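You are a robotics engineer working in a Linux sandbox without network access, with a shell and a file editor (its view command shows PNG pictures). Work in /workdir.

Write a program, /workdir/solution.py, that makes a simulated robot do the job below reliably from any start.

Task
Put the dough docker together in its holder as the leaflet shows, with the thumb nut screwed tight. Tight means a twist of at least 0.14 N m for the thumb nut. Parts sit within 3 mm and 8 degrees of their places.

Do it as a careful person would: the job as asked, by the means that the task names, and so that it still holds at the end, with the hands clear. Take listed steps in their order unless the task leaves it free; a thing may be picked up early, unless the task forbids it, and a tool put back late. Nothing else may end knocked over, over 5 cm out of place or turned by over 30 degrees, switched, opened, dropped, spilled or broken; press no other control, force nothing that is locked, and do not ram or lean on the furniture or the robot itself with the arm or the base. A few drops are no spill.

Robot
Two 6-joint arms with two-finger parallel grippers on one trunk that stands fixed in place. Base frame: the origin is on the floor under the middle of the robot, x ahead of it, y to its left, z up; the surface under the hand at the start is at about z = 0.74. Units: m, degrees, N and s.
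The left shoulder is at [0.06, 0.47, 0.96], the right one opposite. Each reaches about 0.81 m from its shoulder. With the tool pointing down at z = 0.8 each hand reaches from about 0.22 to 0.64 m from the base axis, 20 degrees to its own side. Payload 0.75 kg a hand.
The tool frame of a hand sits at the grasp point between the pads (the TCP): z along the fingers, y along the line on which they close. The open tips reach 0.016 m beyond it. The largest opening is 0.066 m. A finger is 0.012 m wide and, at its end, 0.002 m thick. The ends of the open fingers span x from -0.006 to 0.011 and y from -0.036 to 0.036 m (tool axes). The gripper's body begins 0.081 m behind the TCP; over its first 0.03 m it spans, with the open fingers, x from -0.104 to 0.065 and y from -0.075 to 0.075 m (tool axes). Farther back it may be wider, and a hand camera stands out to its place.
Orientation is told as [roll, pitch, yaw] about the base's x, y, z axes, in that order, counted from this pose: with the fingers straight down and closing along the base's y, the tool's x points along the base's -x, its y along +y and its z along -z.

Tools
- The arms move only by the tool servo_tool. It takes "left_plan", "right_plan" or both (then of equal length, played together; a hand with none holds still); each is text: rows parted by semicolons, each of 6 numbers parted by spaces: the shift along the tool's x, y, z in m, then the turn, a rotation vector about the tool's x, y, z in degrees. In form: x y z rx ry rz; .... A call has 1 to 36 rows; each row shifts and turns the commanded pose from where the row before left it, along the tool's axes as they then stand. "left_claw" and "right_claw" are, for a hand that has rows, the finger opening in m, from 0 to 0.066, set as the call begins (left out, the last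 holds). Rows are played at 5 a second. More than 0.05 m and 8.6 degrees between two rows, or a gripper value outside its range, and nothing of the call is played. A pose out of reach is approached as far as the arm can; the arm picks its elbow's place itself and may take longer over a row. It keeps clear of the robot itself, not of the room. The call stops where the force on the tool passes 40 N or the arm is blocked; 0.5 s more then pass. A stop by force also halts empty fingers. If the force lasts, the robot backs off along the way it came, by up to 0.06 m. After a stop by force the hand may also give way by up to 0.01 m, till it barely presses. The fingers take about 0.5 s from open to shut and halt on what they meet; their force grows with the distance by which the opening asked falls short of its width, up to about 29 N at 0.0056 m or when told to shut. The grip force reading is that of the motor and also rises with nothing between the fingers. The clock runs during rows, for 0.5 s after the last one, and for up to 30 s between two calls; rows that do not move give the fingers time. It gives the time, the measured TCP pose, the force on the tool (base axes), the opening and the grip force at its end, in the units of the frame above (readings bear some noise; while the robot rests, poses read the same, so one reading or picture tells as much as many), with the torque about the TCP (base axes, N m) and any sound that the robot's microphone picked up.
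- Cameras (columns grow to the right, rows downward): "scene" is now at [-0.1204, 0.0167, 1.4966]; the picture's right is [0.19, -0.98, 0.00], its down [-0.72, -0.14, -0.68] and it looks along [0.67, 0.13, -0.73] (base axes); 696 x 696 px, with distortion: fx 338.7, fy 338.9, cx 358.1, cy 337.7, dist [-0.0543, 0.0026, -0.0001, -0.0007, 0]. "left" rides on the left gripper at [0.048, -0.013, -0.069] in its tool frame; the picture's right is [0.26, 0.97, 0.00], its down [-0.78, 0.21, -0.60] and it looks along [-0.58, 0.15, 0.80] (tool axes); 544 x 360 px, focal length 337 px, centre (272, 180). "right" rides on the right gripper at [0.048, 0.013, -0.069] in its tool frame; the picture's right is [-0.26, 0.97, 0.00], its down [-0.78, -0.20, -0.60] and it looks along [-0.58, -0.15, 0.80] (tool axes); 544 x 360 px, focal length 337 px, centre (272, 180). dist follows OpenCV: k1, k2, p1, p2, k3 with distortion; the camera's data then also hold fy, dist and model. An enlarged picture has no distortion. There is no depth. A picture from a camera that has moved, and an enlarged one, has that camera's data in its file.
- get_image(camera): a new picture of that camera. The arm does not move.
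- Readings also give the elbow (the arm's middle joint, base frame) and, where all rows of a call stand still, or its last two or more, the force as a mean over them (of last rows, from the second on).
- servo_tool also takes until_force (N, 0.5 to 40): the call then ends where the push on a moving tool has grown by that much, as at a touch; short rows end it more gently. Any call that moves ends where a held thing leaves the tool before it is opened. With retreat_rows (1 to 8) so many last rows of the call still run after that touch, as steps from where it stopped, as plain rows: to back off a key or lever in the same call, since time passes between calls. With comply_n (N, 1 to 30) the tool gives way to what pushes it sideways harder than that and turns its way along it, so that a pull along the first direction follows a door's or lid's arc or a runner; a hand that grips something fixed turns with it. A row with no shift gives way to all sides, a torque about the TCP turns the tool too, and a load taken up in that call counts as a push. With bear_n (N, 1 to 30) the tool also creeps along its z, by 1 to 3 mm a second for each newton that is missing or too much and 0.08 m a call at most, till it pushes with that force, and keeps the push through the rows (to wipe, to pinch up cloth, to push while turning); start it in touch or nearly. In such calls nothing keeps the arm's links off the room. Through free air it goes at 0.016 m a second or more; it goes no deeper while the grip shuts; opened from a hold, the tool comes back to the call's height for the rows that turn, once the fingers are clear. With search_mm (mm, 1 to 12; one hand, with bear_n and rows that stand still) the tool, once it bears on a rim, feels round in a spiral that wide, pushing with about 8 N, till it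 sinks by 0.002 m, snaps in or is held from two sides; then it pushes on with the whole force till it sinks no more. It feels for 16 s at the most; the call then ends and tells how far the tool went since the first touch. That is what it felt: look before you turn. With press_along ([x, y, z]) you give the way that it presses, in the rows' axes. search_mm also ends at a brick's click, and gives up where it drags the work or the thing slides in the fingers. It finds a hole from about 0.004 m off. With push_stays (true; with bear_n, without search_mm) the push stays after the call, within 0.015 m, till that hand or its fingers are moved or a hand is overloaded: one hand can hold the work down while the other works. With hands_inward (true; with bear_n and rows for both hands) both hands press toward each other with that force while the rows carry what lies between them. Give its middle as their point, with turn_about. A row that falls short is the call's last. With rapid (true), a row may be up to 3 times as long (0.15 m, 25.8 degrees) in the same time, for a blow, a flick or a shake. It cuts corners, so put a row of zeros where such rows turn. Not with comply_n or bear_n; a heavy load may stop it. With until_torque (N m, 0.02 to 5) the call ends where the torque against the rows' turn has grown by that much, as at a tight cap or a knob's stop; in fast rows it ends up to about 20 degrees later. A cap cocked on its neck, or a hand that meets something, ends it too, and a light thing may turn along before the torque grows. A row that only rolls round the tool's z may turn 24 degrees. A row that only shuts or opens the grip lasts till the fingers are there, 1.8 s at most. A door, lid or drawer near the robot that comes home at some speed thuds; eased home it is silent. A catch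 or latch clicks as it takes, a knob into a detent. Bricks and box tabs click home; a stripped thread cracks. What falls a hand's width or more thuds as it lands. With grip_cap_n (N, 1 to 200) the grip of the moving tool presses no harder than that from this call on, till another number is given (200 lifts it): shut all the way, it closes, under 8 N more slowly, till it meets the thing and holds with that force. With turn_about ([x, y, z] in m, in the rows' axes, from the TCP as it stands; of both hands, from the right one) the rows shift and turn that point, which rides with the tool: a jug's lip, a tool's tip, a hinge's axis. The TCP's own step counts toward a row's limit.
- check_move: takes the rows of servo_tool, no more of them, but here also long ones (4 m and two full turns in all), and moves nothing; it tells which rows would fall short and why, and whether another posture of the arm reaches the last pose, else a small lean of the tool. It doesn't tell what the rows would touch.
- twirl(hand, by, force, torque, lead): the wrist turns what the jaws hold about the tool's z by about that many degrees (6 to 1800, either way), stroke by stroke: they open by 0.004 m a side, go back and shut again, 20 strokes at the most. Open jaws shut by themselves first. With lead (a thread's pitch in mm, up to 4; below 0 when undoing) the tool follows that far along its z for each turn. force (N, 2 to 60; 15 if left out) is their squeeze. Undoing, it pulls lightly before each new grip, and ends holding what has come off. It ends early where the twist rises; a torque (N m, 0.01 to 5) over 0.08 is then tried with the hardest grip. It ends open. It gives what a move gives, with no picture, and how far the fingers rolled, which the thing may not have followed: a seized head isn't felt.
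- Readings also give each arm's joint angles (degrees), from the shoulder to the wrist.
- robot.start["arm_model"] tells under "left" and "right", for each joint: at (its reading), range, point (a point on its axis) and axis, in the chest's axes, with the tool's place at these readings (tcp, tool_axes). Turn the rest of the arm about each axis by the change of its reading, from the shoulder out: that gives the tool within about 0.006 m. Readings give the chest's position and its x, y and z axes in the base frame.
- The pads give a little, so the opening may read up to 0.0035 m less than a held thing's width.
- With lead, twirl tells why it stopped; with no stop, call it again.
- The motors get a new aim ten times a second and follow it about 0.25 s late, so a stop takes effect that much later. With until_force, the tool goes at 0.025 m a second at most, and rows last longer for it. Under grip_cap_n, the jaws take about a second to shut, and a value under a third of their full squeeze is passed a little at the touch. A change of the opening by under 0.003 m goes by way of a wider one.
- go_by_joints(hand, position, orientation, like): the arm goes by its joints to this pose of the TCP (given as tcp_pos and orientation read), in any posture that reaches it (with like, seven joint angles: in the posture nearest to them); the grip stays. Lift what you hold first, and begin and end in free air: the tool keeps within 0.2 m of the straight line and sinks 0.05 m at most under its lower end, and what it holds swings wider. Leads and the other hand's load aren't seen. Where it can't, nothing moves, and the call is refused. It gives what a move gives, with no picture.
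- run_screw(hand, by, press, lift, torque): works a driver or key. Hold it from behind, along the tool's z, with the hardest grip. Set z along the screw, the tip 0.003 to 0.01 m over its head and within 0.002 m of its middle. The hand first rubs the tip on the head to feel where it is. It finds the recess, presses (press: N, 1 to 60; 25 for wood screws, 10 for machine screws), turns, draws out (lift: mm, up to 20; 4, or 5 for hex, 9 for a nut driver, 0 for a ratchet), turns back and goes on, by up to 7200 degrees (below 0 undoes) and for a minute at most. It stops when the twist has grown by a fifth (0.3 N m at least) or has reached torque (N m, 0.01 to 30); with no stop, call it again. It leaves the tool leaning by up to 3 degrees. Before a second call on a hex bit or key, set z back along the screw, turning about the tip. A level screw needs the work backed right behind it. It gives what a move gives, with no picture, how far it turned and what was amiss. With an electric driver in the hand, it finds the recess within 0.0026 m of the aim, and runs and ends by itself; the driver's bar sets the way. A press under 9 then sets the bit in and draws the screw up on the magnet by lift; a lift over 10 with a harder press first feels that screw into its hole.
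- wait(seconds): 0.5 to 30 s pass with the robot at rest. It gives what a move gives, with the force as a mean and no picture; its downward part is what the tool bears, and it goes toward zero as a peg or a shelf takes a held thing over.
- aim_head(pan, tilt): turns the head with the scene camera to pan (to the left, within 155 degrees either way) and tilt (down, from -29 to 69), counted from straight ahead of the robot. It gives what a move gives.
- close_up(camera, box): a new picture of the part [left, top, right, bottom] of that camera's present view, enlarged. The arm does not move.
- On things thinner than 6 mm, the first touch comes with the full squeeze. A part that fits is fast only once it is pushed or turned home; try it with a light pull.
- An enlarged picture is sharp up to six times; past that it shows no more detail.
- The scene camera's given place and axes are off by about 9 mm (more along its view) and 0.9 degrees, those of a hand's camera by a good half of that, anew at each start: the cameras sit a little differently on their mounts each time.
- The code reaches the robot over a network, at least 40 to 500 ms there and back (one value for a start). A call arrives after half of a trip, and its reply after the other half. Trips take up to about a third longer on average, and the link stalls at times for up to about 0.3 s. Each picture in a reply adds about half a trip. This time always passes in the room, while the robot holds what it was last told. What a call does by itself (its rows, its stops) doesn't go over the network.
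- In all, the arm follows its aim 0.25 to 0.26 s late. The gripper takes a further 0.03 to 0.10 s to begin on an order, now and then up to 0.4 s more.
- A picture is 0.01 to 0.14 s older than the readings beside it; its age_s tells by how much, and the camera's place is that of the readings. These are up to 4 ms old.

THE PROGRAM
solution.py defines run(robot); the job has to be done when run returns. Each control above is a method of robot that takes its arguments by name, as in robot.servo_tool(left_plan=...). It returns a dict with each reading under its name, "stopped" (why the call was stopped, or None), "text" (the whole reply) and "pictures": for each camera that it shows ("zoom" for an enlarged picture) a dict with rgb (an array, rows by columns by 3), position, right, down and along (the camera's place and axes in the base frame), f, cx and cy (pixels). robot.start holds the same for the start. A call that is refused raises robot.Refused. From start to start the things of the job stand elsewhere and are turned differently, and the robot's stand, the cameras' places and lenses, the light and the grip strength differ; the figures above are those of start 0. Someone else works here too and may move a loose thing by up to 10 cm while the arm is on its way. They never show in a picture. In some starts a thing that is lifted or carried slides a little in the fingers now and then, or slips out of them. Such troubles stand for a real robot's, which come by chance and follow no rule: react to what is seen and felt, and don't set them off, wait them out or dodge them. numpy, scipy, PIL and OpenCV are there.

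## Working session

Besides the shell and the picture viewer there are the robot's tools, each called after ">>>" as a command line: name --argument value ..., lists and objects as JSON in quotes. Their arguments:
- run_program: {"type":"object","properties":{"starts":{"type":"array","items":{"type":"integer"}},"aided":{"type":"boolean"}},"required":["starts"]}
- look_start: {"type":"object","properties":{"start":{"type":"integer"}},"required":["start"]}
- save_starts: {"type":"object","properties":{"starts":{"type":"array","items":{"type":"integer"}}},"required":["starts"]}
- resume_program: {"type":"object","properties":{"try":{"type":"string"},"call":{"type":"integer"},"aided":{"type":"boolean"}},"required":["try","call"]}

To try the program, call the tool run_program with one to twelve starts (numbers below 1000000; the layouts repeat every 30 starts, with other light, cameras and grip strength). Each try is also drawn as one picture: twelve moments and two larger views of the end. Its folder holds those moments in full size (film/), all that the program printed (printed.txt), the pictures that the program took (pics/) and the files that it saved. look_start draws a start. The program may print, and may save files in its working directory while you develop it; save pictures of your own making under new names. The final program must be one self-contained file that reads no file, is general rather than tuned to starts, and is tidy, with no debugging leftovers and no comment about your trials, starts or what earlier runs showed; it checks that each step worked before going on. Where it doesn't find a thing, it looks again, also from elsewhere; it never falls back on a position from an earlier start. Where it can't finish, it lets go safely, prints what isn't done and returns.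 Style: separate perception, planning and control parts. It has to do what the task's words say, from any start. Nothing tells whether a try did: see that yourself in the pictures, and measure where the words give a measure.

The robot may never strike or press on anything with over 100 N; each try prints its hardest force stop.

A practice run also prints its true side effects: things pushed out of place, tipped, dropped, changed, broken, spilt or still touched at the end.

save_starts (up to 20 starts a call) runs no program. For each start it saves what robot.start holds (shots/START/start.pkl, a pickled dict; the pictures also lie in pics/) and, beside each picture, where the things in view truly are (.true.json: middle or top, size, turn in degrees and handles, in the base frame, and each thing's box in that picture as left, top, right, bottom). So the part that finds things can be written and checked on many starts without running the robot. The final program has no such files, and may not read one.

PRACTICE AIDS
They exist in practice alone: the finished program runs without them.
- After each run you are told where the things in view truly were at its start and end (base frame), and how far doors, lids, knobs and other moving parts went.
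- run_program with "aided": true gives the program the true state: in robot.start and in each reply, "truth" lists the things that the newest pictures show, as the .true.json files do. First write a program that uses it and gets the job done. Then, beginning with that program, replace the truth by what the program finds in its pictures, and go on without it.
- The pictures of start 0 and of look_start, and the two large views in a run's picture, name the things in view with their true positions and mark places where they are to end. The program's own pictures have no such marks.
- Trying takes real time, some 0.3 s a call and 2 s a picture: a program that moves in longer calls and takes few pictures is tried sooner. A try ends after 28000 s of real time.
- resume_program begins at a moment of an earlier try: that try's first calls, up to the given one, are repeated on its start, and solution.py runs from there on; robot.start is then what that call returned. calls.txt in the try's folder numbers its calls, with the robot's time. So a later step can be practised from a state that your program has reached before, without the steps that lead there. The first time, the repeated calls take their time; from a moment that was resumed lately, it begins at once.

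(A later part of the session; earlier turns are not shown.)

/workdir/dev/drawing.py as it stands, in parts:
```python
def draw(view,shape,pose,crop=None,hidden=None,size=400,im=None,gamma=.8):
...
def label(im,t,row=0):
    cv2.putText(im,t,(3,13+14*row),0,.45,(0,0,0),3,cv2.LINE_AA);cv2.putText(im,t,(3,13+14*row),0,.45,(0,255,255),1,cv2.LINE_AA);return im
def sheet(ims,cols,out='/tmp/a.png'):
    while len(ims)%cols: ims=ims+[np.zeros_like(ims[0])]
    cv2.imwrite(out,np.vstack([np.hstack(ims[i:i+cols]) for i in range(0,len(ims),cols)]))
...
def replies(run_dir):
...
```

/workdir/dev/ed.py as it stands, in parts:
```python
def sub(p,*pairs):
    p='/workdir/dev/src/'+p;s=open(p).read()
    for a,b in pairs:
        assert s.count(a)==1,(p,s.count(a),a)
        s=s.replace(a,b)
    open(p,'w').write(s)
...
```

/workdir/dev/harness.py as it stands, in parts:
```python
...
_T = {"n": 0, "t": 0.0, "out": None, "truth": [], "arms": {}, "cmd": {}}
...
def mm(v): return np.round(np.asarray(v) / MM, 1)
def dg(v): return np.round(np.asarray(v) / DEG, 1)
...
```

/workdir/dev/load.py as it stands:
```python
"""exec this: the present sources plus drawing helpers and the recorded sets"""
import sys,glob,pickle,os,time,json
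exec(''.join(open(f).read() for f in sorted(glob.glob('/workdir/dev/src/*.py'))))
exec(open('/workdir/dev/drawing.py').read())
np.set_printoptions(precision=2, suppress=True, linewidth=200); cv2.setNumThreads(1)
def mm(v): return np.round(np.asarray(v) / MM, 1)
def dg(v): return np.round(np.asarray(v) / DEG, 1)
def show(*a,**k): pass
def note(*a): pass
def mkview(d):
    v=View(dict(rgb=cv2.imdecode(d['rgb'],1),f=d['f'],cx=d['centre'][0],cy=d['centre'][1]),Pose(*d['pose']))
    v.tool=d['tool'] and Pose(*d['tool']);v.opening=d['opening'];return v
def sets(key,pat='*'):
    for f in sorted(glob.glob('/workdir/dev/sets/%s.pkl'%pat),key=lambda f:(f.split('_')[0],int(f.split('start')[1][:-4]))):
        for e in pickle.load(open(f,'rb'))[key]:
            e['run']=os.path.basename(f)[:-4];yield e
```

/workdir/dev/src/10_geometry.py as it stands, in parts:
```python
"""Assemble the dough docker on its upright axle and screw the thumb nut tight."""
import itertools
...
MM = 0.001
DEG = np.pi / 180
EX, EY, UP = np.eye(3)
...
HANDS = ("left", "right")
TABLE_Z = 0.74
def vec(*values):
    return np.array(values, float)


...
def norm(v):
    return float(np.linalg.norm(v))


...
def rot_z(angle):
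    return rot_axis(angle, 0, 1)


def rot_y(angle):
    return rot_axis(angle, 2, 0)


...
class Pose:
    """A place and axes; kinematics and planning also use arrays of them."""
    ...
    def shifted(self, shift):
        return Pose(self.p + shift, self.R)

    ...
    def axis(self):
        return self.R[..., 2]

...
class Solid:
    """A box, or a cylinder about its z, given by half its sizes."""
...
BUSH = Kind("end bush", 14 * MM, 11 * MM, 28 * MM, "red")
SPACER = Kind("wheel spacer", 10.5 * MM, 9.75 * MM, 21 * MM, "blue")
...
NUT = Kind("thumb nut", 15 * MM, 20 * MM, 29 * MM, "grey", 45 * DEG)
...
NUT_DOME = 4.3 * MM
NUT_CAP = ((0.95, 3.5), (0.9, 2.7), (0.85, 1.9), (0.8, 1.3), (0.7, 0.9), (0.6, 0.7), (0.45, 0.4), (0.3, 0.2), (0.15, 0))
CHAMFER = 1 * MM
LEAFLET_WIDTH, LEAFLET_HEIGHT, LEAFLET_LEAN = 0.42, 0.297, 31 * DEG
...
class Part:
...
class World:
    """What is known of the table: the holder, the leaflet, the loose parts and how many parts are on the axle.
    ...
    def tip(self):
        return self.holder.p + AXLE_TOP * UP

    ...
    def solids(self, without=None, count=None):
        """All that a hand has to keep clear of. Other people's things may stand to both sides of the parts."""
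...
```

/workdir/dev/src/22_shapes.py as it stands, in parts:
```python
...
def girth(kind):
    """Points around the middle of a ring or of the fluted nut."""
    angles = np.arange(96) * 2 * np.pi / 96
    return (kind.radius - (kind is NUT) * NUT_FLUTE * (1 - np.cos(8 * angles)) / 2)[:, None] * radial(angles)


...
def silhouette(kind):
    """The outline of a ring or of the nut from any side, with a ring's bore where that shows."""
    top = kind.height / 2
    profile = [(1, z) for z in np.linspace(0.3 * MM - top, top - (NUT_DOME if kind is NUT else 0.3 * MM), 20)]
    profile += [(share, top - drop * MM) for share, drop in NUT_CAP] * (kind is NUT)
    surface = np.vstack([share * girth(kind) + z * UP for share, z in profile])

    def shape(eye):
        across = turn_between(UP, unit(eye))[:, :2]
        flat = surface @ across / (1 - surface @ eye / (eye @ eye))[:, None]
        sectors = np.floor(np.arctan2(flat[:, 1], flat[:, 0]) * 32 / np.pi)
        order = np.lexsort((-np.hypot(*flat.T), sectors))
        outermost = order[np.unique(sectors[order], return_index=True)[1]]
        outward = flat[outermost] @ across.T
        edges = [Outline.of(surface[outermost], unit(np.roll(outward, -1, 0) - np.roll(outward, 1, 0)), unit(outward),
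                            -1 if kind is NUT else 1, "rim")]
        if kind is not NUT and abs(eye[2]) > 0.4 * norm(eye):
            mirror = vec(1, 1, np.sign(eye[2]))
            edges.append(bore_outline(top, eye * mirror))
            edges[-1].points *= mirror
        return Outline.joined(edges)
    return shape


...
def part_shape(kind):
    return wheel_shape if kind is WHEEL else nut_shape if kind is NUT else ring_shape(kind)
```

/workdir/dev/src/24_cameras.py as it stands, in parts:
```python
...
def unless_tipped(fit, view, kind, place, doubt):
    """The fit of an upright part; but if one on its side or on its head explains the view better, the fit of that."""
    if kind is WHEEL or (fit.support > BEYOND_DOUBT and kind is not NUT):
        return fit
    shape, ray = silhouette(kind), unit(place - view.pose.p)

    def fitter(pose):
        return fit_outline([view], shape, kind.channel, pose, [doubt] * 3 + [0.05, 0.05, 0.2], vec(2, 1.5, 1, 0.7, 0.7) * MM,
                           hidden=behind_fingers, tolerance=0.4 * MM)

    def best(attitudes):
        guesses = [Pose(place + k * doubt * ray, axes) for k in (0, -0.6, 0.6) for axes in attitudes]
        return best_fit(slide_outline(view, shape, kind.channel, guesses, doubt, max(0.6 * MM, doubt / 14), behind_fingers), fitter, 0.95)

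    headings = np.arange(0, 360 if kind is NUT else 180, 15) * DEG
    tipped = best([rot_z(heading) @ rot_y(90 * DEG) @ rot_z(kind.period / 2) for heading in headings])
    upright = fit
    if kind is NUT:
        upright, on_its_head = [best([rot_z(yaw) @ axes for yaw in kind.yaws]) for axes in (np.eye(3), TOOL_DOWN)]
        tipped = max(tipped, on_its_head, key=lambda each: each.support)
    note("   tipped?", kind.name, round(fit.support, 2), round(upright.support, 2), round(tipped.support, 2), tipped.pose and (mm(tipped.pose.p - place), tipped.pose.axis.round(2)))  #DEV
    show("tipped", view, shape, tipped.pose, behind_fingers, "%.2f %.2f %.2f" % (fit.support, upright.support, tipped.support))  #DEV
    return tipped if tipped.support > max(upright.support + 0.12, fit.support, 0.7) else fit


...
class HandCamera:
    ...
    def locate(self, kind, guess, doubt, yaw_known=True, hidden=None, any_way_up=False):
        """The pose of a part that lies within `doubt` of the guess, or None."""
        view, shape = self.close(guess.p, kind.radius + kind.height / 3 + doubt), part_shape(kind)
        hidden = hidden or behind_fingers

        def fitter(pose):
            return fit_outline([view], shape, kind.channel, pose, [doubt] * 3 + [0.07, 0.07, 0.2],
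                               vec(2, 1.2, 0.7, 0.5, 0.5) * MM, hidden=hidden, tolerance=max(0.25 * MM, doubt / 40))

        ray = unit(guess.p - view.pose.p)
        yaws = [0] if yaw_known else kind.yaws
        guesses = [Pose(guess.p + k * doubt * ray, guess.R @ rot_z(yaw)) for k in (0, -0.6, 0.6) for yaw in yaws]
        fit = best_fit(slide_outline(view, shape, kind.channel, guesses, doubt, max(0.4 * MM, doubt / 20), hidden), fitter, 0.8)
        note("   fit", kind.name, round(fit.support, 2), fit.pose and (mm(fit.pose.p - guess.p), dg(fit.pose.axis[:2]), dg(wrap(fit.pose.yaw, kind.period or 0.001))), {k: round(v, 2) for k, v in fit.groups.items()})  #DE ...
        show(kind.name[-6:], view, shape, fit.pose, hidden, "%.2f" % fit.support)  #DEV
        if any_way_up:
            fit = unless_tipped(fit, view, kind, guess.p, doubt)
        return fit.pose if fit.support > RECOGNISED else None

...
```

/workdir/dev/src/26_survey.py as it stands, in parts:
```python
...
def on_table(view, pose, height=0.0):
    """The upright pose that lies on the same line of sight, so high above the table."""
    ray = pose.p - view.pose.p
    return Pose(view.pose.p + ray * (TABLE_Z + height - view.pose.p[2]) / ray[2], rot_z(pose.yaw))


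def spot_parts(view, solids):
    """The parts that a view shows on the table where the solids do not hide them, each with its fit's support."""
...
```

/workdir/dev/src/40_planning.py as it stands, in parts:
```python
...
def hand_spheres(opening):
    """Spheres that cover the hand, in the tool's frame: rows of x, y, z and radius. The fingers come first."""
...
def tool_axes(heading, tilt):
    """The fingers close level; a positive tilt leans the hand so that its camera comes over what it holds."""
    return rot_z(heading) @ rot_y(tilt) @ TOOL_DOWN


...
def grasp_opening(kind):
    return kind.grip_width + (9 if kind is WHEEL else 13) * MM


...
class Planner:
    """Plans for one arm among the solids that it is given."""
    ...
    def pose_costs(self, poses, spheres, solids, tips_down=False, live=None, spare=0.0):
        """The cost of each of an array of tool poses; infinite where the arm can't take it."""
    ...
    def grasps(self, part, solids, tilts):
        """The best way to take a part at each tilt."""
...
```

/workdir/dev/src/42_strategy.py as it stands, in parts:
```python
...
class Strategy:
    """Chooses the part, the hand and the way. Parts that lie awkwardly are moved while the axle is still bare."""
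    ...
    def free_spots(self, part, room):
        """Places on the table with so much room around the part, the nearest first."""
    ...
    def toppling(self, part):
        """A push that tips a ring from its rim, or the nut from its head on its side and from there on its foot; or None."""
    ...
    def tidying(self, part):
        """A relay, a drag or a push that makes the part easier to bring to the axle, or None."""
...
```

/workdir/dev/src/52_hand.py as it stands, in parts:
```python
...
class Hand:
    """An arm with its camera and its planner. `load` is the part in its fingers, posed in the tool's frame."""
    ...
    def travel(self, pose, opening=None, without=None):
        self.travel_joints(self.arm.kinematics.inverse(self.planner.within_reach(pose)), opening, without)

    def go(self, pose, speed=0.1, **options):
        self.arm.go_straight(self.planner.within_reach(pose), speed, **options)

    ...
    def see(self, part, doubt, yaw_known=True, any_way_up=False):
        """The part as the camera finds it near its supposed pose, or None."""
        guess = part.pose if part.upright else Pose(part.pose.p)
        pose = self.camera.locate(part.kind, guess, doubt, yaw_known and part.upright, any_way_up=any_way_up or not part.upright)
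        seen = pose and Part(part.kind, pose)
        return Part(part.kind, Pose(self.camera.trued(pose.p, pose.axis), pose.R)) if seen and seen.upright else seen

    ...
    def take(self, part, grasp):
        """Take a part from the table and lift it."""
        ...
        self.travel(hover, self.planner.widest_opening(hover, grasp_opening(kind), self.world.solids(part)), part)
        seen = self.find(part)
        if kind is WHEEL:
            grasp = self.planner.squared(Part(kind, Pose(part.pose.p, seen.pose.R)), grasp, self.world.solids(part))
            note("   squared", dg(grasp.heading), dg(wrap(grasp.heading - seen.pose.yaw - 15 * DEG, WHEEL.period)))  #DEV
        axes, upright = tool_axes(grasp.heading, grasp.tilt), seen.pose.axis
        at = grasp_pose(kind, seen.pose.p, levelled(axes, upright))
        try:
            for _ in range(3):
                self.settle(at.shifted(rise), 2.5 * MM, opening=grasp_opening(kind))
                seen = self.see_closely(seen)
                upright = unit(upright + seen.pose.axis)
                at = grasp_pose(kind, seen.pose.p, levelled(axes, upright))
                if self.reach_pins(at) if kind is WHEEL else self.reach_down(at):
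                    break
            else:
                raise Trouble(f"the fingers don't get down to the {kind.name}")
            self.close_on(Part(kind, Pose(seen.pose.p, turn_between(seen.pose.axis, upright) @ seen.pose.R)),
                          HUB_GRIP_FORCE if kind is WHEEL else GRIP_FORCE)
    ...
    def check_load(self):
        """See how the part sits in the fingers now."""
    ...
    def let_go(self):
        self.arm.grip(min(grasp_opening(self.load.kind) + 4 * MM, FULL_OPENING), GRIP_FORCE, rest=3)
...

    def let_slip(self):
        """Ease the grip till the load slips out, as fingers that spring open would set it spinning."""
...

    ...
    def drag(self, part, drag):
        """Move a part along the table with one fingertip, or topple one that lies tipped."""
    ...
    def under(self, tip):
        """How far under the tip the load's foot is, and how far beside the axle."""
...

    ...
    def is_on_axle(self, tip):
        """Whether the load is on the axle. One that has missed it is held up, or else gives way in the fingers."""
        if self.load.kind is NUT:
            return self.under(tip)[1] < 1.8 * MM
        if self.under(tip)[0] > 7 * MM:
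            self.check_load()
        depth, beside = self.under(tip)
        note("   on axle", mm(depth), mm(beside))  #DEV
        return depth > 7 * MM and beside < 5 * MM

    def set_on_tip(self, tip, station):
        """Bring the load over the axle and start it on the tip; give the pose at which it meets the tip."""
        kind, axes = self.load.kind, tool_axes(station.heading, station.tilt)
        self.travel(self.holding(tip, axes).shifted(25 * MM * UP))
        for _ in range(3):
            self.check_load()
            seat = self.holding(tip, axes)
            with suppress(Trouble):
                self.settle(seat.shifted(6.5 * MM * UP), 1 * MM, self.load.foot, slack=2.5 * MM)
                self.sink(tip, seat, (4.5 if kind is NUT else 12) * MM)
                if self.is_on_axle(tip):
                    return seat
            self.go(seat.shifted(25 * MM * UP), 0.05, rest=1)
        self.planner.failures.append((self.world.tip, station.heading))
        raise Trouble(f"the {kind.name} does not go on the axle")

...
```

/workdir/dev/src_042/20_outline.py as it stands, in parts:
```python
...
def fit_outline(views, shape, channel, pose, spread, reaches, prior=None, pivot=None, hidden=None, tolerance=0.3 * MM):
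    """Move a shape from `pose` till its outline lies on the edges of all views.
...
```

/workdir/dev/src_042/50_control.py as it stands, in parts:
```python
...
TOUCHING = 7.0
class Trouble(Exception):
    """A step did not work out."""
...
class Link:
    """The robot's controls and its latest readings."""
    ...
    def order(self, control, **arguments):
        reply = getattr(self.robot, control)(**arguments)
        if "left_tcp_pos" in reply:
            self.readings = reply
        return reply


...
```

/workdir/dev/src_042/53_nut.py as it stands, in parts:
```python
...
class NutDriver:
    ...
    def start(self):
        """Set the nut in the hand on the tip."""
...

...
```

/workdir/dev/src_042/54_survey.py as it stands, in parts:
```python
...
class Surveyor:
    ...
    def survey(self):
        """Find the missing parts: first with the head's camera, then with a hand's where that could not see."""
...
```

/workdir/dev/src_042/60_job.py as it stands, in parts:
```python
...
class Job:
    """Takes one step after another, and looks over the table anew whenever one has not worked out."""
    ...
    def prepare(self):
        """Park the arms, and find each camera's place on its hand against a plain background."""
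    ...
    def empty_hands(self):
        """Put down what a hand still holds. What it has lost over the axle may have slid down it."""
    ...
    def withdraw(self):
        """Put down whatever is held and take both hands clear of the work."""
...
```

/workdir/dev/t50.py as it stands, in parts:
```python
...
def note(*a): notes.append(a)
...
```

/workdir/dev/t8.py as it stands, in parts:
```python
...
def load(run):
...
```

View /tmp/a.png

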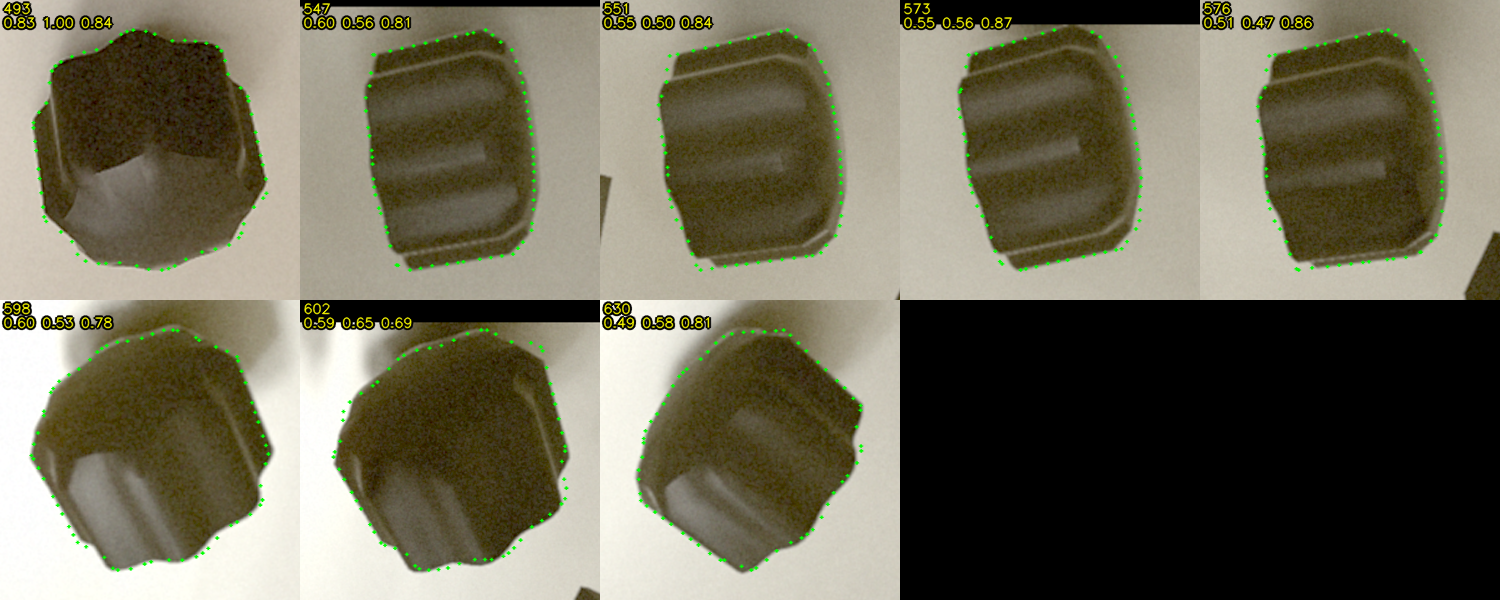

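```bash
cd /workdir; cat > /tmp/e4.py <<'E'
exec(open('/workdir/dev/ed.py').read())
sub('24_cameras.py',
('''        view, shape = self.close(guess.p, kind.radius + kind.height / 3 + doubt), part_shape(kind)
        hidden = hidden or behind_fingers
''','''        view, hidden = self.close(guess.p, kind.radius + kind.height / 3 + doubt), hidden or behind_fingers
        shape = part_shape(kind) if Part(kind, guess).upright else silhouette(kind)
'''),
('''        yaws = [0] if yaw_known else kind.yaws
''','''        yaws = [0] if yaw_known else kind.yaws
'''))
sub('52_hand.py',
('''        guess = part.pose if part.upright else Pose(part.pose.p)
        pose = self.camera.locate(part.kind, guess, doubt, yaw_known and part.upright, any_way_up=any_way_up or not part.upright)
''','''        guess = Pose(part.pose.p) if any_way_up and not part.upright else part.pose
        pose = self.camera.locate(part.kind, guess, doubt, yaw_known, any_way_up=any_way_up)
'''))
E
python3 /tmp/e4.py; cat > dev/t51.py <<'E'
exec(open('/workdir/dev/load.py').read())
def mk(d):
    v=mkview(d);v.distortion=d['dist'];return v
class Cam(HandCamera):
    def __init__(s,v): s.v=v
    def close(s,*a): return s.v
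D=[]
def show(tag,view,shape,pose,hidden=None,text=''):
    if tag=='tipped': D.append((view,pose))
for e in pickle.load(open('/workdir/dev/sets/tip_042_start97.rec','rb')):
    if e['t']=='close' and 'nut' in e['kind'] and e['n']>500: Cam(mk(e['view'])).locate(NUT,Pose(*e['guess']),e['doubt'],False,any_way_up=True)
def score(dome,share,drop,mid):
    global NUT_DOME,NUT_CAP
    NUT_DOME=dome*MM
    NUT_CAP=[(s,np.interp(s,[0,share/2,share,1],[0,mid*drop,drop,dome])) for s in np.r_[np.linspace(.1,share,8),np.linspace(share,1,5)[1:-1]]]
    sh=silhouette(NUT)
    return [fit_outline([v],sh,'grey',p,[.016]*3+[.05,.05,.2],vec(2,1.5,1,.7,.7)*MM,hidden=behind_fingers,tolerance=.4*MM).support for v,p in D]
R=[]
for a in itertools.product((4.3,5,5.7),(.7,.78,.86),(1.3,2,2.7),(.25,.5)):
    s=score(*a);R.append((np.mean(s),a,np.round(s,2)))
for r in sorted(R,key=lambda r:-r[0])[:8]: print(r)
E
python3 dev/t51.py; ls dev/sets/*.rec; ps aux | grep replay | head
```

```text
(np.float64(0.8877976190476191), (5, 0.78, 2, 0.25), array([0.88, 0.89, 0.93, 0.84, 0.95, 0.77, 0.95]))
(np.float64(0.8813670960187353), (5.7, 0.86, 2.7, 0.25), array([0.88, 0.88, 0.95, 0.86, 0.98, 0.67, 0.95]))
(np.float64(0.8721726190476191), (5, 0.86, 2.7, 0.25), array([0.84, 0.86, 0.93, 0.86, 0.97, 0.73, 0.91]))
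(np.float64(0.8631806206088992), (5.7, 0.78, 2, 0.25), array([0.86, 0.84, 0.9 , 0.89, 0.94, 0.66, 0.95]))
(np.float64(0.8581845238095239), (5, 0.78, 1.3, 0.25), array([0.92, 0.8 , 0.87, 0.86, 0.89, 0.75, 0.92]))
(np.float64(0.8520199063231849), (5.7, 0.86, 2, 0.25), array([0.86, 0.78, 0.9 , 0.86, 0.94, 0.69, 0.94]))
(np.float64(0.8517857142857144), (5, 0.78, 2, 0.5), array([0.84, 0.75, 0.9 , 0.8 , 0.95, 0.77, 0.95]))
(np.float64(0.8517857142857144), (5.7, 0.86, 2.7, 0.5), array([0.83, 0.78, 0.9 , 0.84, 0.98, 0.67, 0.95]))
dev/sets/tip_042_start75.rec
dev/sets/tip_042_start97.rec
agent    12238  0.0  0.0   4320  2692 ?        S    04:02   0:00 grep replay
```

```bash
cd /workdir; cat > /tmp/e5.py <<'E'
exec(open('/workdir/dev/ed.py').read())
sub('10_geometry.py',('NUT_CAP = ((0.95, 3.5), (0.9, 2.7), (0.85, 1.9), (0.8, 1.3), (0.7, 0.9), (0.6, 0.7), (0.45, 0.4), (0.3, 0.2), (0.15, 0))\n',''))
sub('22_shapes.py',
('''    top = kind.height / 2
    profile = [(1, z) for z in np.linspace(0.3 * MM - top, top - (NUT_DOME if kind is NUT else 0.3 * MM), 20)]
    profile += [(share, top - drop * MM) for share, drop in NUT_CAP] * (kind is NUT)
    surface = np.vstack([share * girth(kind) + z * UP for share, z in profile])
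''','''    top, shares = kind.height / 2, np.linspace(0.1, 1, 13)
    drops = np.interp(shares, (0, 0.39, 0.78, 1), (0, 0.5, 2, 5)) * MM if kind is NUT else np.full(13, 0.3 * MM)
    profile = [*zip(shares, top - drops)] + [(1, z) for z in np.linspace(0.3 * MM - top, top - drops[-1], 20)]
    surface = np.vstack([share * girth(kind) + z * UP for share, z in profile])
'''))
sub('52_hand.py',
('''            return self.under(tip)[1] < 1.8 * MM
''','''            return self.under(tip)[1] < 4.5 * MM
'''),
('''        """Bring the load over the axle and start it on the tip; give the pose at which it meets the tip."""
''','''        """Bring the load over the axle and start it on the tip; give the pose at which it meets the tip.

        A touch may shift the frame. The nut would not show a miss, so it gets one try for each sighting of the tip.
        """
'''),
('''        for _ in range(3):
            self.check_load()
''','''        for _ in range(1 if kind is NUT else 3):
            self.check_load()
'''))
E
python3 /tmp/e5.py; cat > dev/x50.py <<'E'


def tip_over(job, kind, rng):
    world, strategy = job.world, job.strategy
    options = [(g, p) for p in world.parts if p.kind is kind for pl in strategy.planners.values() for g in pl.grasps(p, world.solids(p), [35 * DEG, 40 * DEG])]
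    if not options:
        return note("XX cannot tip", kind.name)
    grasp, part = min(options, key=lambda o: o[0].cost - 6 * o[0].tilt)
    hand = job.hand(grasp.hand)
    hand.take(part, grasp)
    spots = strategy.free_spots(part, 14 * MM)
    spheres = hand_spheres(grasp_opening(kind) + 4 * MM)
    for spot in rng.permutation(spots)[:200]:
        headings = rng.permutation(Planner.HEADINGS)
        axes = tool_axes(headings, np.full(72, -45 * DEG))
        at = Pose(vec(*spot[:2], TABLE_Z + kind.radius + 2 * MM) - axes @ hand.load.pose.p, axes)
        cost = np.maximum(hand.planner.pose_costs(at, spheres, world.solids(), True), hand.planner.pose_costs(at.shifted(0.06 * UP), spheres, world.solids(), spare=0.006))
        if cost.min() < 3:
            i = np.flatnonzero(cost < 3)[0]
            at = Pose(at.p[i], at.R[i])
            break
    else:
        raise Trouble("XX no spot")
    hand.travel(at.shifted(0.06 * UP))
    for height in np.arange(6, -13, -2.5) * MM:
        hand.go(at.shifted(height * UP), 0.04, rest=1)
        if hand.arm.push > TOUCHING - 2 and hand.arm.pose.p[2] > at.p[2] + height + MM:
            break
    hand.go(hand.arm.pose.shifted(MM * UP), 0.03, rest=1)
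    hand.let_slip(); hand.let_go()
    hand.go(at.shifted(0.06 * UP), 0.05)
    note("XX tipped", kind.name, mm(spot), dg(headings[i]))


def tipped_truth():
    note("XX truth", [(t["name"], t["centre"], t["yaw"], t["tilt"]) for t in _T["truth"] if 20 < t["tilt"] < 160 or (t["name"] == "thumb nut" and t["tilt"] > 20)])


def run(robot):
    job = Job(robot)
    rng = np.random.default_rng(int(abs(robot.start["left_tcp_pos"][0]) * 1e4))
    job.prepare(); job.surveyor.survey()
    for kind in (NUT, SPACER, BUSH):
        try:
            job.empty_hands()
            tip_over(job, kind, rng)
        except job.setbacks as trouble:
            note("XX TROUBLE", trouble)
    wrong = True
    for _ in range(12):
        try:
            job.empty_hands()
            if not job.world.complete:
                job.surveyor.survey()
                tipped_truth()
            tipped = [part for part in job.world.parts if not part.upright]
            note("XX world", [(p.kind.name, mm(p.pose.p), p.pose.axis.round(2)) for p in tipped])
            if not tipped:
                break
            part = tipped[0]
            if part.kind is NUT and wrong and part.on_its_side and rng.uniform() < 0.6:
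                real = part.pose
                part.pose = Pose(real.p, rot_z(np.pi) @ real.R)
                move = job.strategy.toppling(part)
                part.pose = real
                note("XX wrong way")
            else:
                move = job.strategy.toppling(part)
            wrong = wrong and part.kind is not NUT
            note("XX topple", part.kind.name, move and (move.hand, round(move.cost, 1), mm(move.lead), mm(move.shift), move.axes[2].round(2)))
            if move is None:
                job.world.parts.append(job.world.parts.pop(job.world.parts.index(part)))
                continue
            job.hand(move.hand).drag(part, move)
            tipped_truth()
        except job.setbacks as trouble:
            note("XX TROUBLE", trouble)
            tipped_truth()
    job.withdraw()
E
ls dev/sets/*.rec; python3 dev/t50.py 71 | tail -30
```

```text
dev/sets/tip_042_start75.rec
dev/sets/tip_042_start93.rec
dev/sets/tip_042_start97.recTraceback (most recent call last):
  File "/workdir/dev/t50.py", line 21, in <module>
    sheet(ims[-15:],5)
    ~~~~~^^^^^^^^^^^^^
  File "<string>", line 16, in sheet
    return _nx.concatenate(arrs, 0, dtype=dtype, casting=casting)
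           ~~~~~~~~~~~~~~~^^^^^^^^^^^^^^^^^^^^^^^^^^^^^^^^^^^^^^^
ValueError: need at least one array to concatenate
```

```bash
cd /workdir; cat > dev/t52.py <<'E'
exec(open('/workdir/dev/load.py').read())
def mk(d):
    v=mkview(d);v.distortion=d['dist'];return v
ims=[];log=[]
def show(tag,view,shape,pose,hidden=None,text=''):
    if tag=='tipped' and pose: log.append((view,shape,pose,hidden,text))
seen=set()
for f in sorted(glob.glob('/workdir/dev/sets/tip_*%s*.rec'%sys.argv[1])):
    E=[e for e in pickle.load(open(f,'rb')) if e['t']=='spot']
    if len(sys.argv)>2: E=[e for e in E if int(sys.argv[2])<=e['n']<=int(sys.argv[3])]
    t0=time.time();tot=0
    for e in E:
        log.clear();v=mk(e['view'])
        r=spot_parts(v,[Solid(Pose(a,b),c,d) for a,b,c,d in e['solids']]);tot+=len(r)
        for s,p in r:
            t=min([t for t in e['truth'] if t['name']==p.kind.name],key=lambda t:norm(vec(*t['centre'])-p.pose.p),default=None)
            if t and norm(vec(*t['centre'])-p.pose.p)>.05: t=None
            if not p.upright or (t and 20<t['tilt']<160):
                l=min(log,key=lambda l:norm(l[2].p-p.pose.p))
                print(f[-11:-4],e['n'],'hand' if v.tool else 'scene',p.kind.name[-6:],l[4],mm(p.pose.p),p.pose.axis.round(2),'true',t and (t['tilt'],t['yaw']))
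                ims.append(label(label(draw(*l[:3],hidden=l[3],size=200,gamma=.6),str(e['n'])),l[4],1))
    print(f[-11:-4],len(E),'views',tot,'parts %.0fs'%(time.time()-t0))
if ims: sheet(ims[-24:],8)
E
python3 dev/t52.py 97; python3 dev/t52.py 93; ls dev/sets/*.rec
```

```text
start97 535 scene mb nut 0.50 0.55 0.78 [321.6  36.1 755. ] [-0.98  0.2   0.  ] true (90, -96.0)
start97 535 scene mb nut 0.51 0.59 0.77 [321.7  36.1 755. ] [-0.98  0.2   0.  ] true (90, -96.0)
start97 616 scene mb nut 0.51 0.42 0.59 [335.5  33.4 750. ] [-0. -0.  1.] true (90, -111.0)
start97 616 scene mb nut 0.51 0.41 0.62 [335.7  33.3 750. ] [-0. -0.  1.] true (90, -111.0)
start97 631 hand mb nut 0.54 0.47 0.73 [335.6  31.7 755. ] [-0.95  0.32  0.  ] true (90, -111.0)
start97 27 views 68 parts 74s
start93 7 views 44 parts 18s
dev/sets/tip_042_start64.rec
dev/sets/tip_042_start75.rec
dev/sets/tip_042_start93.rec
dev/sets/tip_042_start97.rec
```

```bash
cd /workdir; pkill -f "for r in"; pkill -f replay.py; sleep 1; pkill -f replay.py; sleep 1; pkill -f replay.py; sleep 1; pkill -f replay.py; sed -i 's/fit.support, 0.7) else fit/fit.support, 0.65) else fit/' dev/src/24_cameras.py; cat > dev/t53.py <<'E'
exec(open('/workdir/dev/load.py').read())
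start=next(replies('/workdir/runs/042_start71'))[2]
link=Link(type('R',(),dict(start=start))())
world=World(Pose(vec(.402,-.128,.74),rot_z(-90*DEG)),Pose(vec(.579,-.18,.74),rot_z(-4*DEG)))
hands={n:Hand(link,n,world) for n in HANDS}
S=Strategy(world,{n:h.planner for n,h in hands.items()})
rng=np.random.default_rng(1)
for kind,xy,tilt in [(SPACER,(.567,-.194),90),(SPACER,(.47,-.2),90),(BUSH,(.25,-.1),90),(NUT,(.33,-.2),90),(NUT,(.55,.1),90),(NUT,(.5,-.3),90),(NUT,(.5,-.3),180)]:
    for h in rng.uniform(0,6.28,2):
        p=Part(kind,Pose(vec(*xy,.75),rot_z(h)@rot_y(tilt*DEG))).on_table();world.parts=[p];t0=time.time()
        m=S.tidying(p);print(kind.name,xy,p.pose.axis.round(1),m and (m.hand,round(m.cost,1),mm(m.lead),mm(m.shift),m.axes[2].round(2)),'%.0fs'%(time.time()-t0))
E
python3 dev/t53.py; dev/build.sh dev/x50.py
```

```text
wheel spacer (0.567, -0.194) [-1.  -0.1  0. ] ('right', np.float64(9.1), array([-11.8,  -0.9,   4.6]), array([21.8,  1.6,  2.2]), array([ 0.48,  0.04, -0.88])) 1s
wheel spacer (0.567, -0.194) [ 1.  -0.3  0. ] ('right', np.float64(9.5), array([-11.3,   3.7,   4.6]), array([20.8, -6.8,  2.2]), array([-0.4 , -0.03, -0.92])) 1s
wheel spacer (0.47, -0.2) [0.6 0.8 0. ] ('right', np.float64(1.9), array([-7.3, -9.3,  4.6]), array([13.5, 17.2,  2.2]), array([ 0.23,  0.15, -0.96])) 1s
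wheel spacer (0.47, -0.2) [ 0.9 -0.3  0. ] ('right', np.float64(1.6), array([-11.3,   3.8,   4.6]), array([20.7, -7. ,  2.2]), array([-0.32, -0.03, -0.95])) 1s
end bush (0.25, -0.1) [-0.4  0.9  0. ] ('right', np.float64(1.3), array([  4.7, -11.6,   6.3]), array([-8.5, 20.8,  2.3]), array([ 0.25,  0.47, -0.85])) 1s
end bush (0.25, -0.1) [-0.9  0.5  0. ] ('left', np.float64(1.6), array([11.1, -5.8,  6.3]), array([-19.9,  10.5,   2.3]), array([ 0.36,  0.81, -0.46])) 1s
thumb nut (0.33, -0.2) [ 0.5 -0.9  0. ] ('right', np.float64(2.1), array([  7.9, -15. ,   3.3]), array([-12.6,  23.9,  16.2]), array([-0.42,  0.6 , -0.69])) 0s
thumb nut (0.33, -0.2) [-0.8  0.5  0. ] ('right', np.float64(1.3), array([-14.3,   9.2,   3.3]), array([ 22.7, -14.6,  16.2]), array([ 0.21, -0.87, -0.45])) 1s
thumb nut (0.55, 0.1) [-1.  -0.3  0. ] ('left', np.float64(1.3), array([-16.2,  -5.2,   3.3]), array([25.7,  8.2, 16.2]), array([ 0.21,  0.84, -0.49])) 0s
thumb nut (0.55, 0.1) [1.  0.2 0. ] ('left', np.float64(1.5), array([16.7,  2.9,  3.3]), array([-26.6,  -4.6,  16.2]), array([ 0.47,  0.34, -0.81])) 0s
thumb nut (0.5, -0.3) [ 0. -1.  0.] ('right', np.float64(1.7), array([  0.3, -17. ,   3.3]), array([-0.5, 27. , 16.2]), array([ 0.2 ,  0.26, -0.94])) 0s
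thumb nut (0.5, -0.3) [-1.  -0.2  0. ] ('right', np.float64(1.5), array([-16.5,  -4. ,   3.3]), array([26.2,  6.4, 16.2]), array([ 0.46,  0.46, -0.76])) 0s
thumb nut (0.5, -0.3) [-0.  0. -1.] ('right', np.float64(1.3), array([11. , 19.1,  0.8]), array([-16. , -27.7,  19.2]), array([-0.2 ,  0.38, -0.9 ])) 2s
thumb nut (0.5, -0.3) [ 0. -0. -1.] ('right', np.float64(1.3), array([11. , 19.1,  0.8]), array([-16. , -27.7,  19.2]), array([-0.2 ,  0.39, -0.9 ])) 2s
```

>>> run_program --starts '[0,3,5,8,11,16]' --aided true

```text
start 0: the program ran to its end; ended at 232 s after 124 calls; force stops 0; side effects: none; picture: runs/043_start0/film.png
truly, at the start (base frame, m): end bush middle [0.599, -0.159, 0.745], turned 2.0 degrees; pin wheel middle [0.222, 0.221, 0.746], turned -2.0 degrees; wheel spacer middle [0.269, 0.471, 0.745], turned 8.0 degrees; pin wheel middle [0.369, 0.412, 0.746], turned 83.0 degrees; wheel spacer middle [0.327, 0.273, 0.745], turned -48.0 degrees; pin wheel middle [0.453, 0.236, 0.746], turned 40.0 degrees; wheel spacer middle [0.38, -0.11, 0.745], turned 77.0 degrees; pin wheel middle [0.509, 0.425, 0.746], turned -175.0 degrees; wheel spacer middle [0.267, 0.095, 0.745], turned -99.0 degrees; pin wheel middle [0.542, 0.229, 0.746], turned 96.0 degrees; wheel spacer middle [0.513, 0.055, 0.745], turned 0.0 degrees; pin wheel middle [0.233, 0.309, 0.746], turned -74.0 degrees; end bush middle [0.255, -0.132, 0.745], turned -15.0 degrees; thumb nut middle [0.319, -0.024, 0.75], turned -105.0 degrees; docker frame middle [0.4, 0.074, 0.842], turned -90.0 degrees; flower batter mould middle [0.375, -0.29, 0.759], turned -110.0 degrees
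truly, at the end (base frame, m): end bush middle [0.265, -0.069, 0.745], turned 105.0 degrees; pin wheel middle [0.222, 0.221, 0.746], turned -2.0 degrees; wheel spacer middle [0.269, 0.471, 0.745], turned 8.0 degrees; pin wheel middle [0.369, 0.412, 0.746], turned 83.0 degrees; wheel spacer middle [0.597, 0.374, 0.745], turned -115.0 degrees; pin wheel middle [0.453, 0.236, 0.746], turned 40.0 degrees; wheel spacer middle [0.38, -0.11, 0.745], turned 77.0 degrees; pin wheel middle [0.509, 0.425, 0.746], turned -175.0 degrees; wheel spacer middle [0.267, 0.095, 0.745], turned -99.0 degrees; pin wheel middle [0.542, 0.229, 0.746], turned 96.0 degrees; wheel spacer middle [0.513, 0.055, 0.745], turned 0.0 degrees; pin wheel middle [0.233, 0.309, 0.746], turned -74.0 degrees; end bush middle [0.255, -0.132, 0.745], turned -15.0 degrees; thumb nut middle [0.534, -0.126, 0.754], turned 87.0 degrees; rosette board middle [0.4, -0.58, 0.754], turned -90.0 degrees; tomato dip middle [0.34, 0.555, 0.755], turned -90.0 degrees
truly, parts that move: pizza box right lid wing turns from 90 (shut) to 0 (open) degrees: 0 at the start, 0 to 0 on the way, 0 at the end

start 3: the program crashed; ended at 51 s after 21 calls; force stops 0; side effects: none; picture: runs/043_start3/film.png
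truly, at the start (base frame, m): end bush middle [0.6, -0.263, 0.745], turned 105.0 degrees; pin wheel middle [0.498, 0.107, 0.746], turned -84.0 degrees; wheel spacer middle [0.257, 0.223, 0.745], turned 140.0 degrees; pin wheel middle [0.433, 0.269, 0.746], turned -144.0 degrees; wheel spacer middle [0.384, 0.003, 0.745], turned -177.0 degrees; pin wheel middle [0.292, 0.011, 0.746], turned -166.0 degrees; wheel spacer middle [0.546, -0.187, 0.745], turned 114.0 degrees; pin wheel middle [0.398, 0.174, 0.746], turned -104.0 degrees; wheel spacer middle [0.252, -0.195, 0.745], turned 84.0 degrees; pin wheel middle [0.531, -0.037, 0.746], turned 149.0 degrees; wheel spacer middle [0.548, -0.245, 0.745], turned -114.0 degrees; pin wheel middle [0.532, 0.278, 0.746], turned 97.0 degrees; end bush middle [0.393, -0.168, 0.745], turned 95.0 degrees; thumb nut middle [0.4, -0.105, 0.75], turned 91.0 degrees; docker frame middle [0.45, -0.076, 0.842], turned -90.0 degrees; flower batter mould middle [0.425, -0.44, 0.759], turned -110.0 degrees
truly, at the end (base frame, m): end bush middle [0.6, -0.263, 0.745], turned 105.0 degrees; pin wheel middle [0.498, 0.107, 0.746], turned -84.0 degrees; wheel spacer middle [0.257, 0.223, 0.745], turned 140.0 degrees; pin wheel middle [0.433, 0.269, 0.746], turned -144.0 degrees; wheel spacer middle [0.384, 0.003, 0.745], turned -177.0 degrees; pin wheel middle [0.292, 0.011, 0.746], turned -166.0 degrees; wheel spacer middle [0.546, -0.187, 0.745], turned 114.0 degrees; pin wheel middle [0.398, 0.174, 0.746], turned -104.0 degrees; wheel spacer middle [0.252, -0.195, 0.745], turned 84.0 degrees; pin wheel middle [0.531, -0.037, 0.746], turned 149.0 degrees; wheel spacer middle [0.548, -0.245, 0.745], turned -114.0 degrees; pin wheel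 middle [0.532, 0.278, 0.746], turned 97.0 degrees; end bush middle [0.393, -0.168, 0.745], turned 95.0 degrees; thumb nut middle [0.4, -0.105, 0.75], turned 91.0 degrees; docker frame middle [0.45, -0.076, 0.842], turned -90.0 degrees; pizza box front wall middle [0.31, 0.61, 0.741], turned to -0.0 degrees (shut 90.0, open 0.0)
truly, parts that move: pizza box front wall turns from 90 (shut) to 0 (open) degrees: -0 at the start, -0 to -0 on the way, -0 at the end
Traceback (most recent call last):
  File "solution.py", line 2728, in run
    _run(Recorder(robot))
    ~~~~^^^^^^^^^^^^^^^^^
  File "solution.py", line 2621, in run
    job.prepare(); job.surveyor.survey()
                   ~~~~~~~~~~~~~~~~~~~^^
  File "solution.py", line 2406, in survey
    self.anchor()
    ~~~~~~~~~~~^^
  File "solution.py", line 2331, in anchor
    world.holder = Pose(vec(*find_place()[:2], TABLE_Z), world.holder.R)
                             ~~~~~~~~~~^^
  File "solution.py", line 2351, in axle_by_hand
    raise Trouble("no hand finds the axle")
<run_path>.Trouble: no hand finds the axle

start 5: the program ran to its end; ended at 236 s after 114 calls; force stops 0; side effects: none; picture: runs/043_start5/film.png
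truly, at the start (base frame, m): end bush middle [0.474, -0.055, 0.745], turned -118.0 degrees; pin wheel middle [0.211, -0.176, 0.746], turned -91.0 degrees; wheel spacer middle [0.374, 0.032, 0.745], turned -99.0 degrees; pin wheel middle [0.227, 0.107, 0.746], turned -20.0 degrees; wheel spacer middle [0.296, -0.049, 0.745], turned 51.0 degrees; pin wheel middle [0.394, 0.139, 0.746], turned 115.0 degrees; wheel spacer middle [0.482, -0.256, 0.745], turned 146.0 degrees; pin wheel middle [0.393, 0.265, 0.746], turned -162.0 degrees; wheel spacer middle [0.345, -0.292, 0.745], turned -102.0 degrees; pin wheel middle [0.49, -0.162, 0.746], turned -86.0 degrees; wheel spacer middle [0.277, -0.265, 0.745], turned -112.0 degrees; pin wheel middle [0.513, 0.019, 0.746], turned -149.0 degrees; end bush middle [0.274, 0.01, 0.745], turned -85.0 degrees; thumb nut middle [0.294, -0.142, 0.75], turned -105.0 degrees; docker frame middle [0.4, -0.126, 0.842], turned -90.0 degrees; tomato dip middle [0.34, 0.355, 0.755], turned -90.0 degrees
truly, at the end (base frame, m): end bush middle [0.474, -0.055, 0.745], turned -118.0 degrees; pin wheel middle [0.211, -0.176, 0.746], turned -91.0 degrees; wheel spacer middle [0.374, 0.032, 0.745], turned -99.0 degrees; pin wheel middle [0.227, 0.107, 0.746], turned -20.0 degrees; wheel spacer middle [0.301, -0.05, 0.745], turned 57.0 degrees; pin wheel middle [0.394, 0.139, 0.746], turned 115.0 degrees; wheel spacer middle [0.482, -0.256, 0.745], turned 146.0 degrees; pin wheel middle [0.393, 0.265, 0.746], turned -162.0 degrees; wheel spacer middle [0.345, -0.292, 0.745], turned -102.0 degrees; pin wheel middle [0.49, -0.162, 0.746], turned -86.0 degrees; wheel spacer middle [0.277, -0.265, 0.745], turned -112.0 degrees; pin wheel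 middle [0.513, 0.019, 0.746], turned -149.0 degrees; end bush middle [0.274, 0.07, 0.745], turned 25.0 degrees; thumb nut middle [0.279, -0.062, 0.75], turned 145.0 degrees; heart batter mould middle [0.287, -0.58, 0.759], turned -82.0 degrees; pizza box middle [0.356, 0.56, 0.741], turned -90.0 degrees

start 8: the program ran to its end; ended at 267 s after 115 calls; force stops 0; side effects: none; picture: runs/043_start8/film.png
truly, at the start (base frame, m): end bush middle [0.278, -0.26, 0.745], turned -67.0 degrees; pin wheel middle [0.491, -0.105, 0.746], turned -169.0 degrees; wheel spacer middle [0.335, -0.215, 0.745], turned -30.0 degrees; pin wheel middle [0.326, 0.236, 0.746], turned -151.0 degrees; pin wheel middle [0.283, -0.102, 0.746], turned 4.0 degrees; wheel spacer middle [0.615, -0.285, 0.745], turned 124.0 degrees; pin wheel middle [0.368, 0.055, 0.746], turned -118.0 degrees; wheel spacer middle [0.467, -0.032, 0.745], turned -62.0 degrees; pin wheel middle [0.476, 0.074, 0.746], turned -151.0 degrees; wheel spacer middle [0.525, -0.288, 0.745], turned 131.0 degrees; pin wheel middle [0.42, 0.232, 0.746], turned 32.0 degrees; end bush middle [0.441, -0.273, 0.745], turned -129.0 degrees; thumb nut middle [0.471, -0.378, 0.75], turned -39.0 degrees; docker frame middle [0.4, -0.126, 0.842], turned -90.0 degrees; tomato dip middle [0.34, 0.355, 0.755], turned -90.0 degrees; herb dip middle [0.43, 0.355, 0.755], turned -90.0 degrees
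truly, at the end (base frame, m): end bush middle [0.278, -0.26, 0.745], turned -67.0 degrees; pin wheel middle [0.491, -0.105, 0.746], turned -169.0 degrees; wheel spacer middle [0.335, -0.215, 0.745], turned -30.0 degrees; pin wheel middle [0.326, 0.236, 0.746], turned -151.0 degrees; wheel spacer middle [0.468, -0.194, 0.745], turned -6.0 degrees; pin wheel middle [0.283, -0.102, 0.746], turned 4.0 degrees; wheel spacer middle [0.615, -0.285, 0.745], turned 124.0 degrees; pin wheel middle [0.368, 0.055, 0.746], turned -118.0 degrees; wheel spacer middle [0.467, -0.032, 0.745], turned -62.0 degrees; pin wheel middle [0.476, 0.074, 0.746], turned -151.0 degrees; wheel spacer middle [0.525, -0.288, 0.745], turned 131.0 degrees; pin wheel middle [0.42, 0.232, 0.746], turned 32.0 degrees; end bush middle [0.345, -0.168, 0.745], turned -169.0 degrees; thumb nut middle [0.402, 0.129, 0.75], turned -51.0 degrees; heart batter mould middle [0.287, -0.58, 0.759], turned -82.0 degrees; clover batter mould middle [0.46, -0.58, 0.759], turned -76.0 degrees
truly, parts that move: pizza box left side turns from 90 (shut) to 0 (open) degrees: 0 at the start, 0 to 0 on the way, 0 at the end; pizza box right side turns from 90 (shut) to 0 (open) degrees: 0 at the start, 0 to 0 on the way, 0 at the end

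start 11: the program ran to its end; ended at 337 s after 149 calls; force stops 0; side effects: none; picture: runs/043_start11/film.png
truly, at the start (base frame, m): end bush middle [0.463, -0.294, 0.745], turned -137.0 degrees; pin wheel middle [0.327, -0.069, 0.746], turned -102.0 degrees; wheel spacer middle [0.323, 0.028, 0.745], turned -71.0 degrees; pin wheel middle [0.437, 0.075, 0.746], turned 6.0 degrees; wheel spacer middle [0.404, -0.399, 0.745], turned -39.0 degrees; pin wheel middle [0.28, -0.224, 0.746], turned -25.0 degrees; wheel spacer middle [0.322, -0.353, 0.745], turned 104.0 degrees; pin wheel middle [0.25, 0.094, 0.746], turned 130.0 degrees; wheel spacer middle [0.461, -0.206, 0.745], turned 110.0 degrees; pin wheel middle [0.419, -0.016, 0.746], turned -127.0 degrees; wheel spacer middle [0.5, -0.39, 0.745], turned 3.0 degrees; pin wheel middle [0.479, -0.127, 0.746], turned 6.0 degrees; end bush middle [0.274, -0.368, 0.745], turned -29.0 degrees; thumb nut middle [0.348, -0.421, 0.75], turned -168.0 degrees; docker frame middle [0.4, -0.226, 0.842], turned -90.0 degrees; pizza box middle [0.356, 0.46, 0.741], turned -90.0 degrees
truly, at the end (base frame, m): end bush middle [0.463, -0.294, 0.745], turned -137.0 degrees; pin wheel middle [0.327, -0.069, 0.746], turned -102.0 degrees; wheel spacer middle [0.408, 0.158, 0.745], turned -57.0 degrees; pin wheel middle [0.437, 0.075, 0.746], turned 6.0 degrees; wheel spacer middle [0.404, -0.399, 0.745], turned -39.0 degrees; pin wheel middle [0.28, -0.224, 0.746], turned -25.0 degrees; wheel spacer middle [0.322, -0.353, 0.745], turned 104.0 degrees; pin wheel middle [0.25, 0.094, 0.746], turned 130.0 degrees; wheel spacer middle [0.461, -0.206, 0.745], turned 110.0 degrees; pin wheel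 middle [0.419, -0.016, 0.746], turned -127.0 degrees; pin wheel middle [0.479, -0.127, 0.746], turned 6.0 degrees; end bush middle [0.274, -0.152, 0.745], turned 87.0 degrees; thumb nut middle [0.514, -0.398, 0.75], turned 47.0 degrees; flower batter mould middle [0.375, -0.59, 0.759], turned -110.0 degrees; pinwheel middle [0.43, 0.666, 0.754], turned 175.0 degrees; pizza box left side middle [0.356, 0.577, 0.741], turned to 0.0 degrees (shut 90.0, open 0.0)
truly, parts that move: pizza box left side turns from 90 (shut) to 0 (open) degrees: 0 at the start, 0 to 0 on the way, 0 at the end

start 16: the program crashed; ended at 225 s after 112 calls; force stops 0; side effects: none; picture: runs/043_start16/film.png
truly, at the start (base frame, m): end bush middle [0.344, -0.204, 0.745], turned -179.0 degrees; pin wheel middle [0.412, 0.272, 0.746], turned 148.0 degrees; wheel spacer middle [0.378, -0.102, 0.745], turned 131.0 degrees; pin wheel middle [0.455, 0.105, 0.746], turned 94.0 degrees; wheel spacer middle [0.562, -0.045, 0.745], turned -92.0 degrees; pin wheel middle [0.295, 0.042, 0.746], turned 151.0 degrees; wheel spacer middle [0.59, 0.083, 0.745], turned 95.0 degrees; pin wheel middle [0.281, 0.211, 0.746], turned -76.0 degrees; wheel spacer middle [0.551, -0.173, 0.745], turned -154.0 degrees; pin wheel middle [0.371, 0.138, 0.746], turned 104.0 degrees; wheel spacer middle [0.298, -0.086, 0.745], turned -22.0 degrees; pin wheel middle [0.512, 0.273, 0.746], turned 150.0 degrees; end bush middle [0.568, -0.101, 0.745], turned 40.0 degrees; thumb nut middle [0.288, -0.169, 0.75], turned 31.0 degrees; docker frame middle [0.45, -0.076, 0.842], turned -90.0 degrees; flower batter mould middle [0.425, -0.44, 0.759], turned -110.0 degrees
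truly, at the end (base frame, m): end bush middle [0.412, -0.207, 0.753], turned 100.0 degrees; pin wheel middle [0.412, 0.272, 0.746], turned 148.0 degrees; wheel spacer middle [0.378, -0.102, 0.745], turned 131.0 degrees; pin wheel middle [0.455, 0.105, 0.746], turned 94.0 degrees; wheel spacer middle [0.562, -0.045, 0.745], turned -92.0 degrees; pin wheel middle [0.295, 0.042, 0.746], turned 151.0 degrees; wheel spacer middle [0.59, 0.083, 0.745], turned 95.0 degrees; pin wheel middle [0.281, 0.211, 0.746], turned -76.0 degrees; wheel spacer middle [0.551, -0.173, 0.745], turned -154.0 degrees; pin wheel middle [0.371, 0.138, 0.746], turned 104.0 degrees; wheel spacer middle [0.583, 0.243, 0.75], turned -74.0 degrees; pin wheel middle [0.512, 0.273, 0.746], turned 150.0 degrees; end bush middle [0.568, -0.101, 0.745], turned 40.0 degrees; thumb nut middle [0.341, -0.26, 0.754], turned -176.0 degrees; heart batter mould middle [0.337, -0.53, 0.759], turned -82.0 degrees; pizza box front wall middle [0.31, 0.61, 0.741], turned to -0.0 degrees (shut 90.0, open 0.0)
truly, parts that move: pizza box front wall turns from 90 (shut) to 0 (open) degrees: -0 at the start, -0 to -0 on the way, -0 at the end
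Traceback (most recent call last):
  File "solution.py", line 2728, in run
    _run(Recorder(robot))
    ~~~~^^^^^^^^^^^^^^^^^
  File "solution.py", line 2634, in run
    tipped_truth()
    ~~~~~~~~~~~~^^
  File "solution.py", line 2615, in tipped_truth
    note("XX truth", [(t["name"], t["centre"], t["yaw"], t["tilt"]) for t in _T["truth"] if 20 < t["tilt"] < 160 or (t["name"] == "thumb nut" and t["tilt"] > 20)])
                                                                                                 ~^^^^^^^^
KeyError: 'tilt'
```

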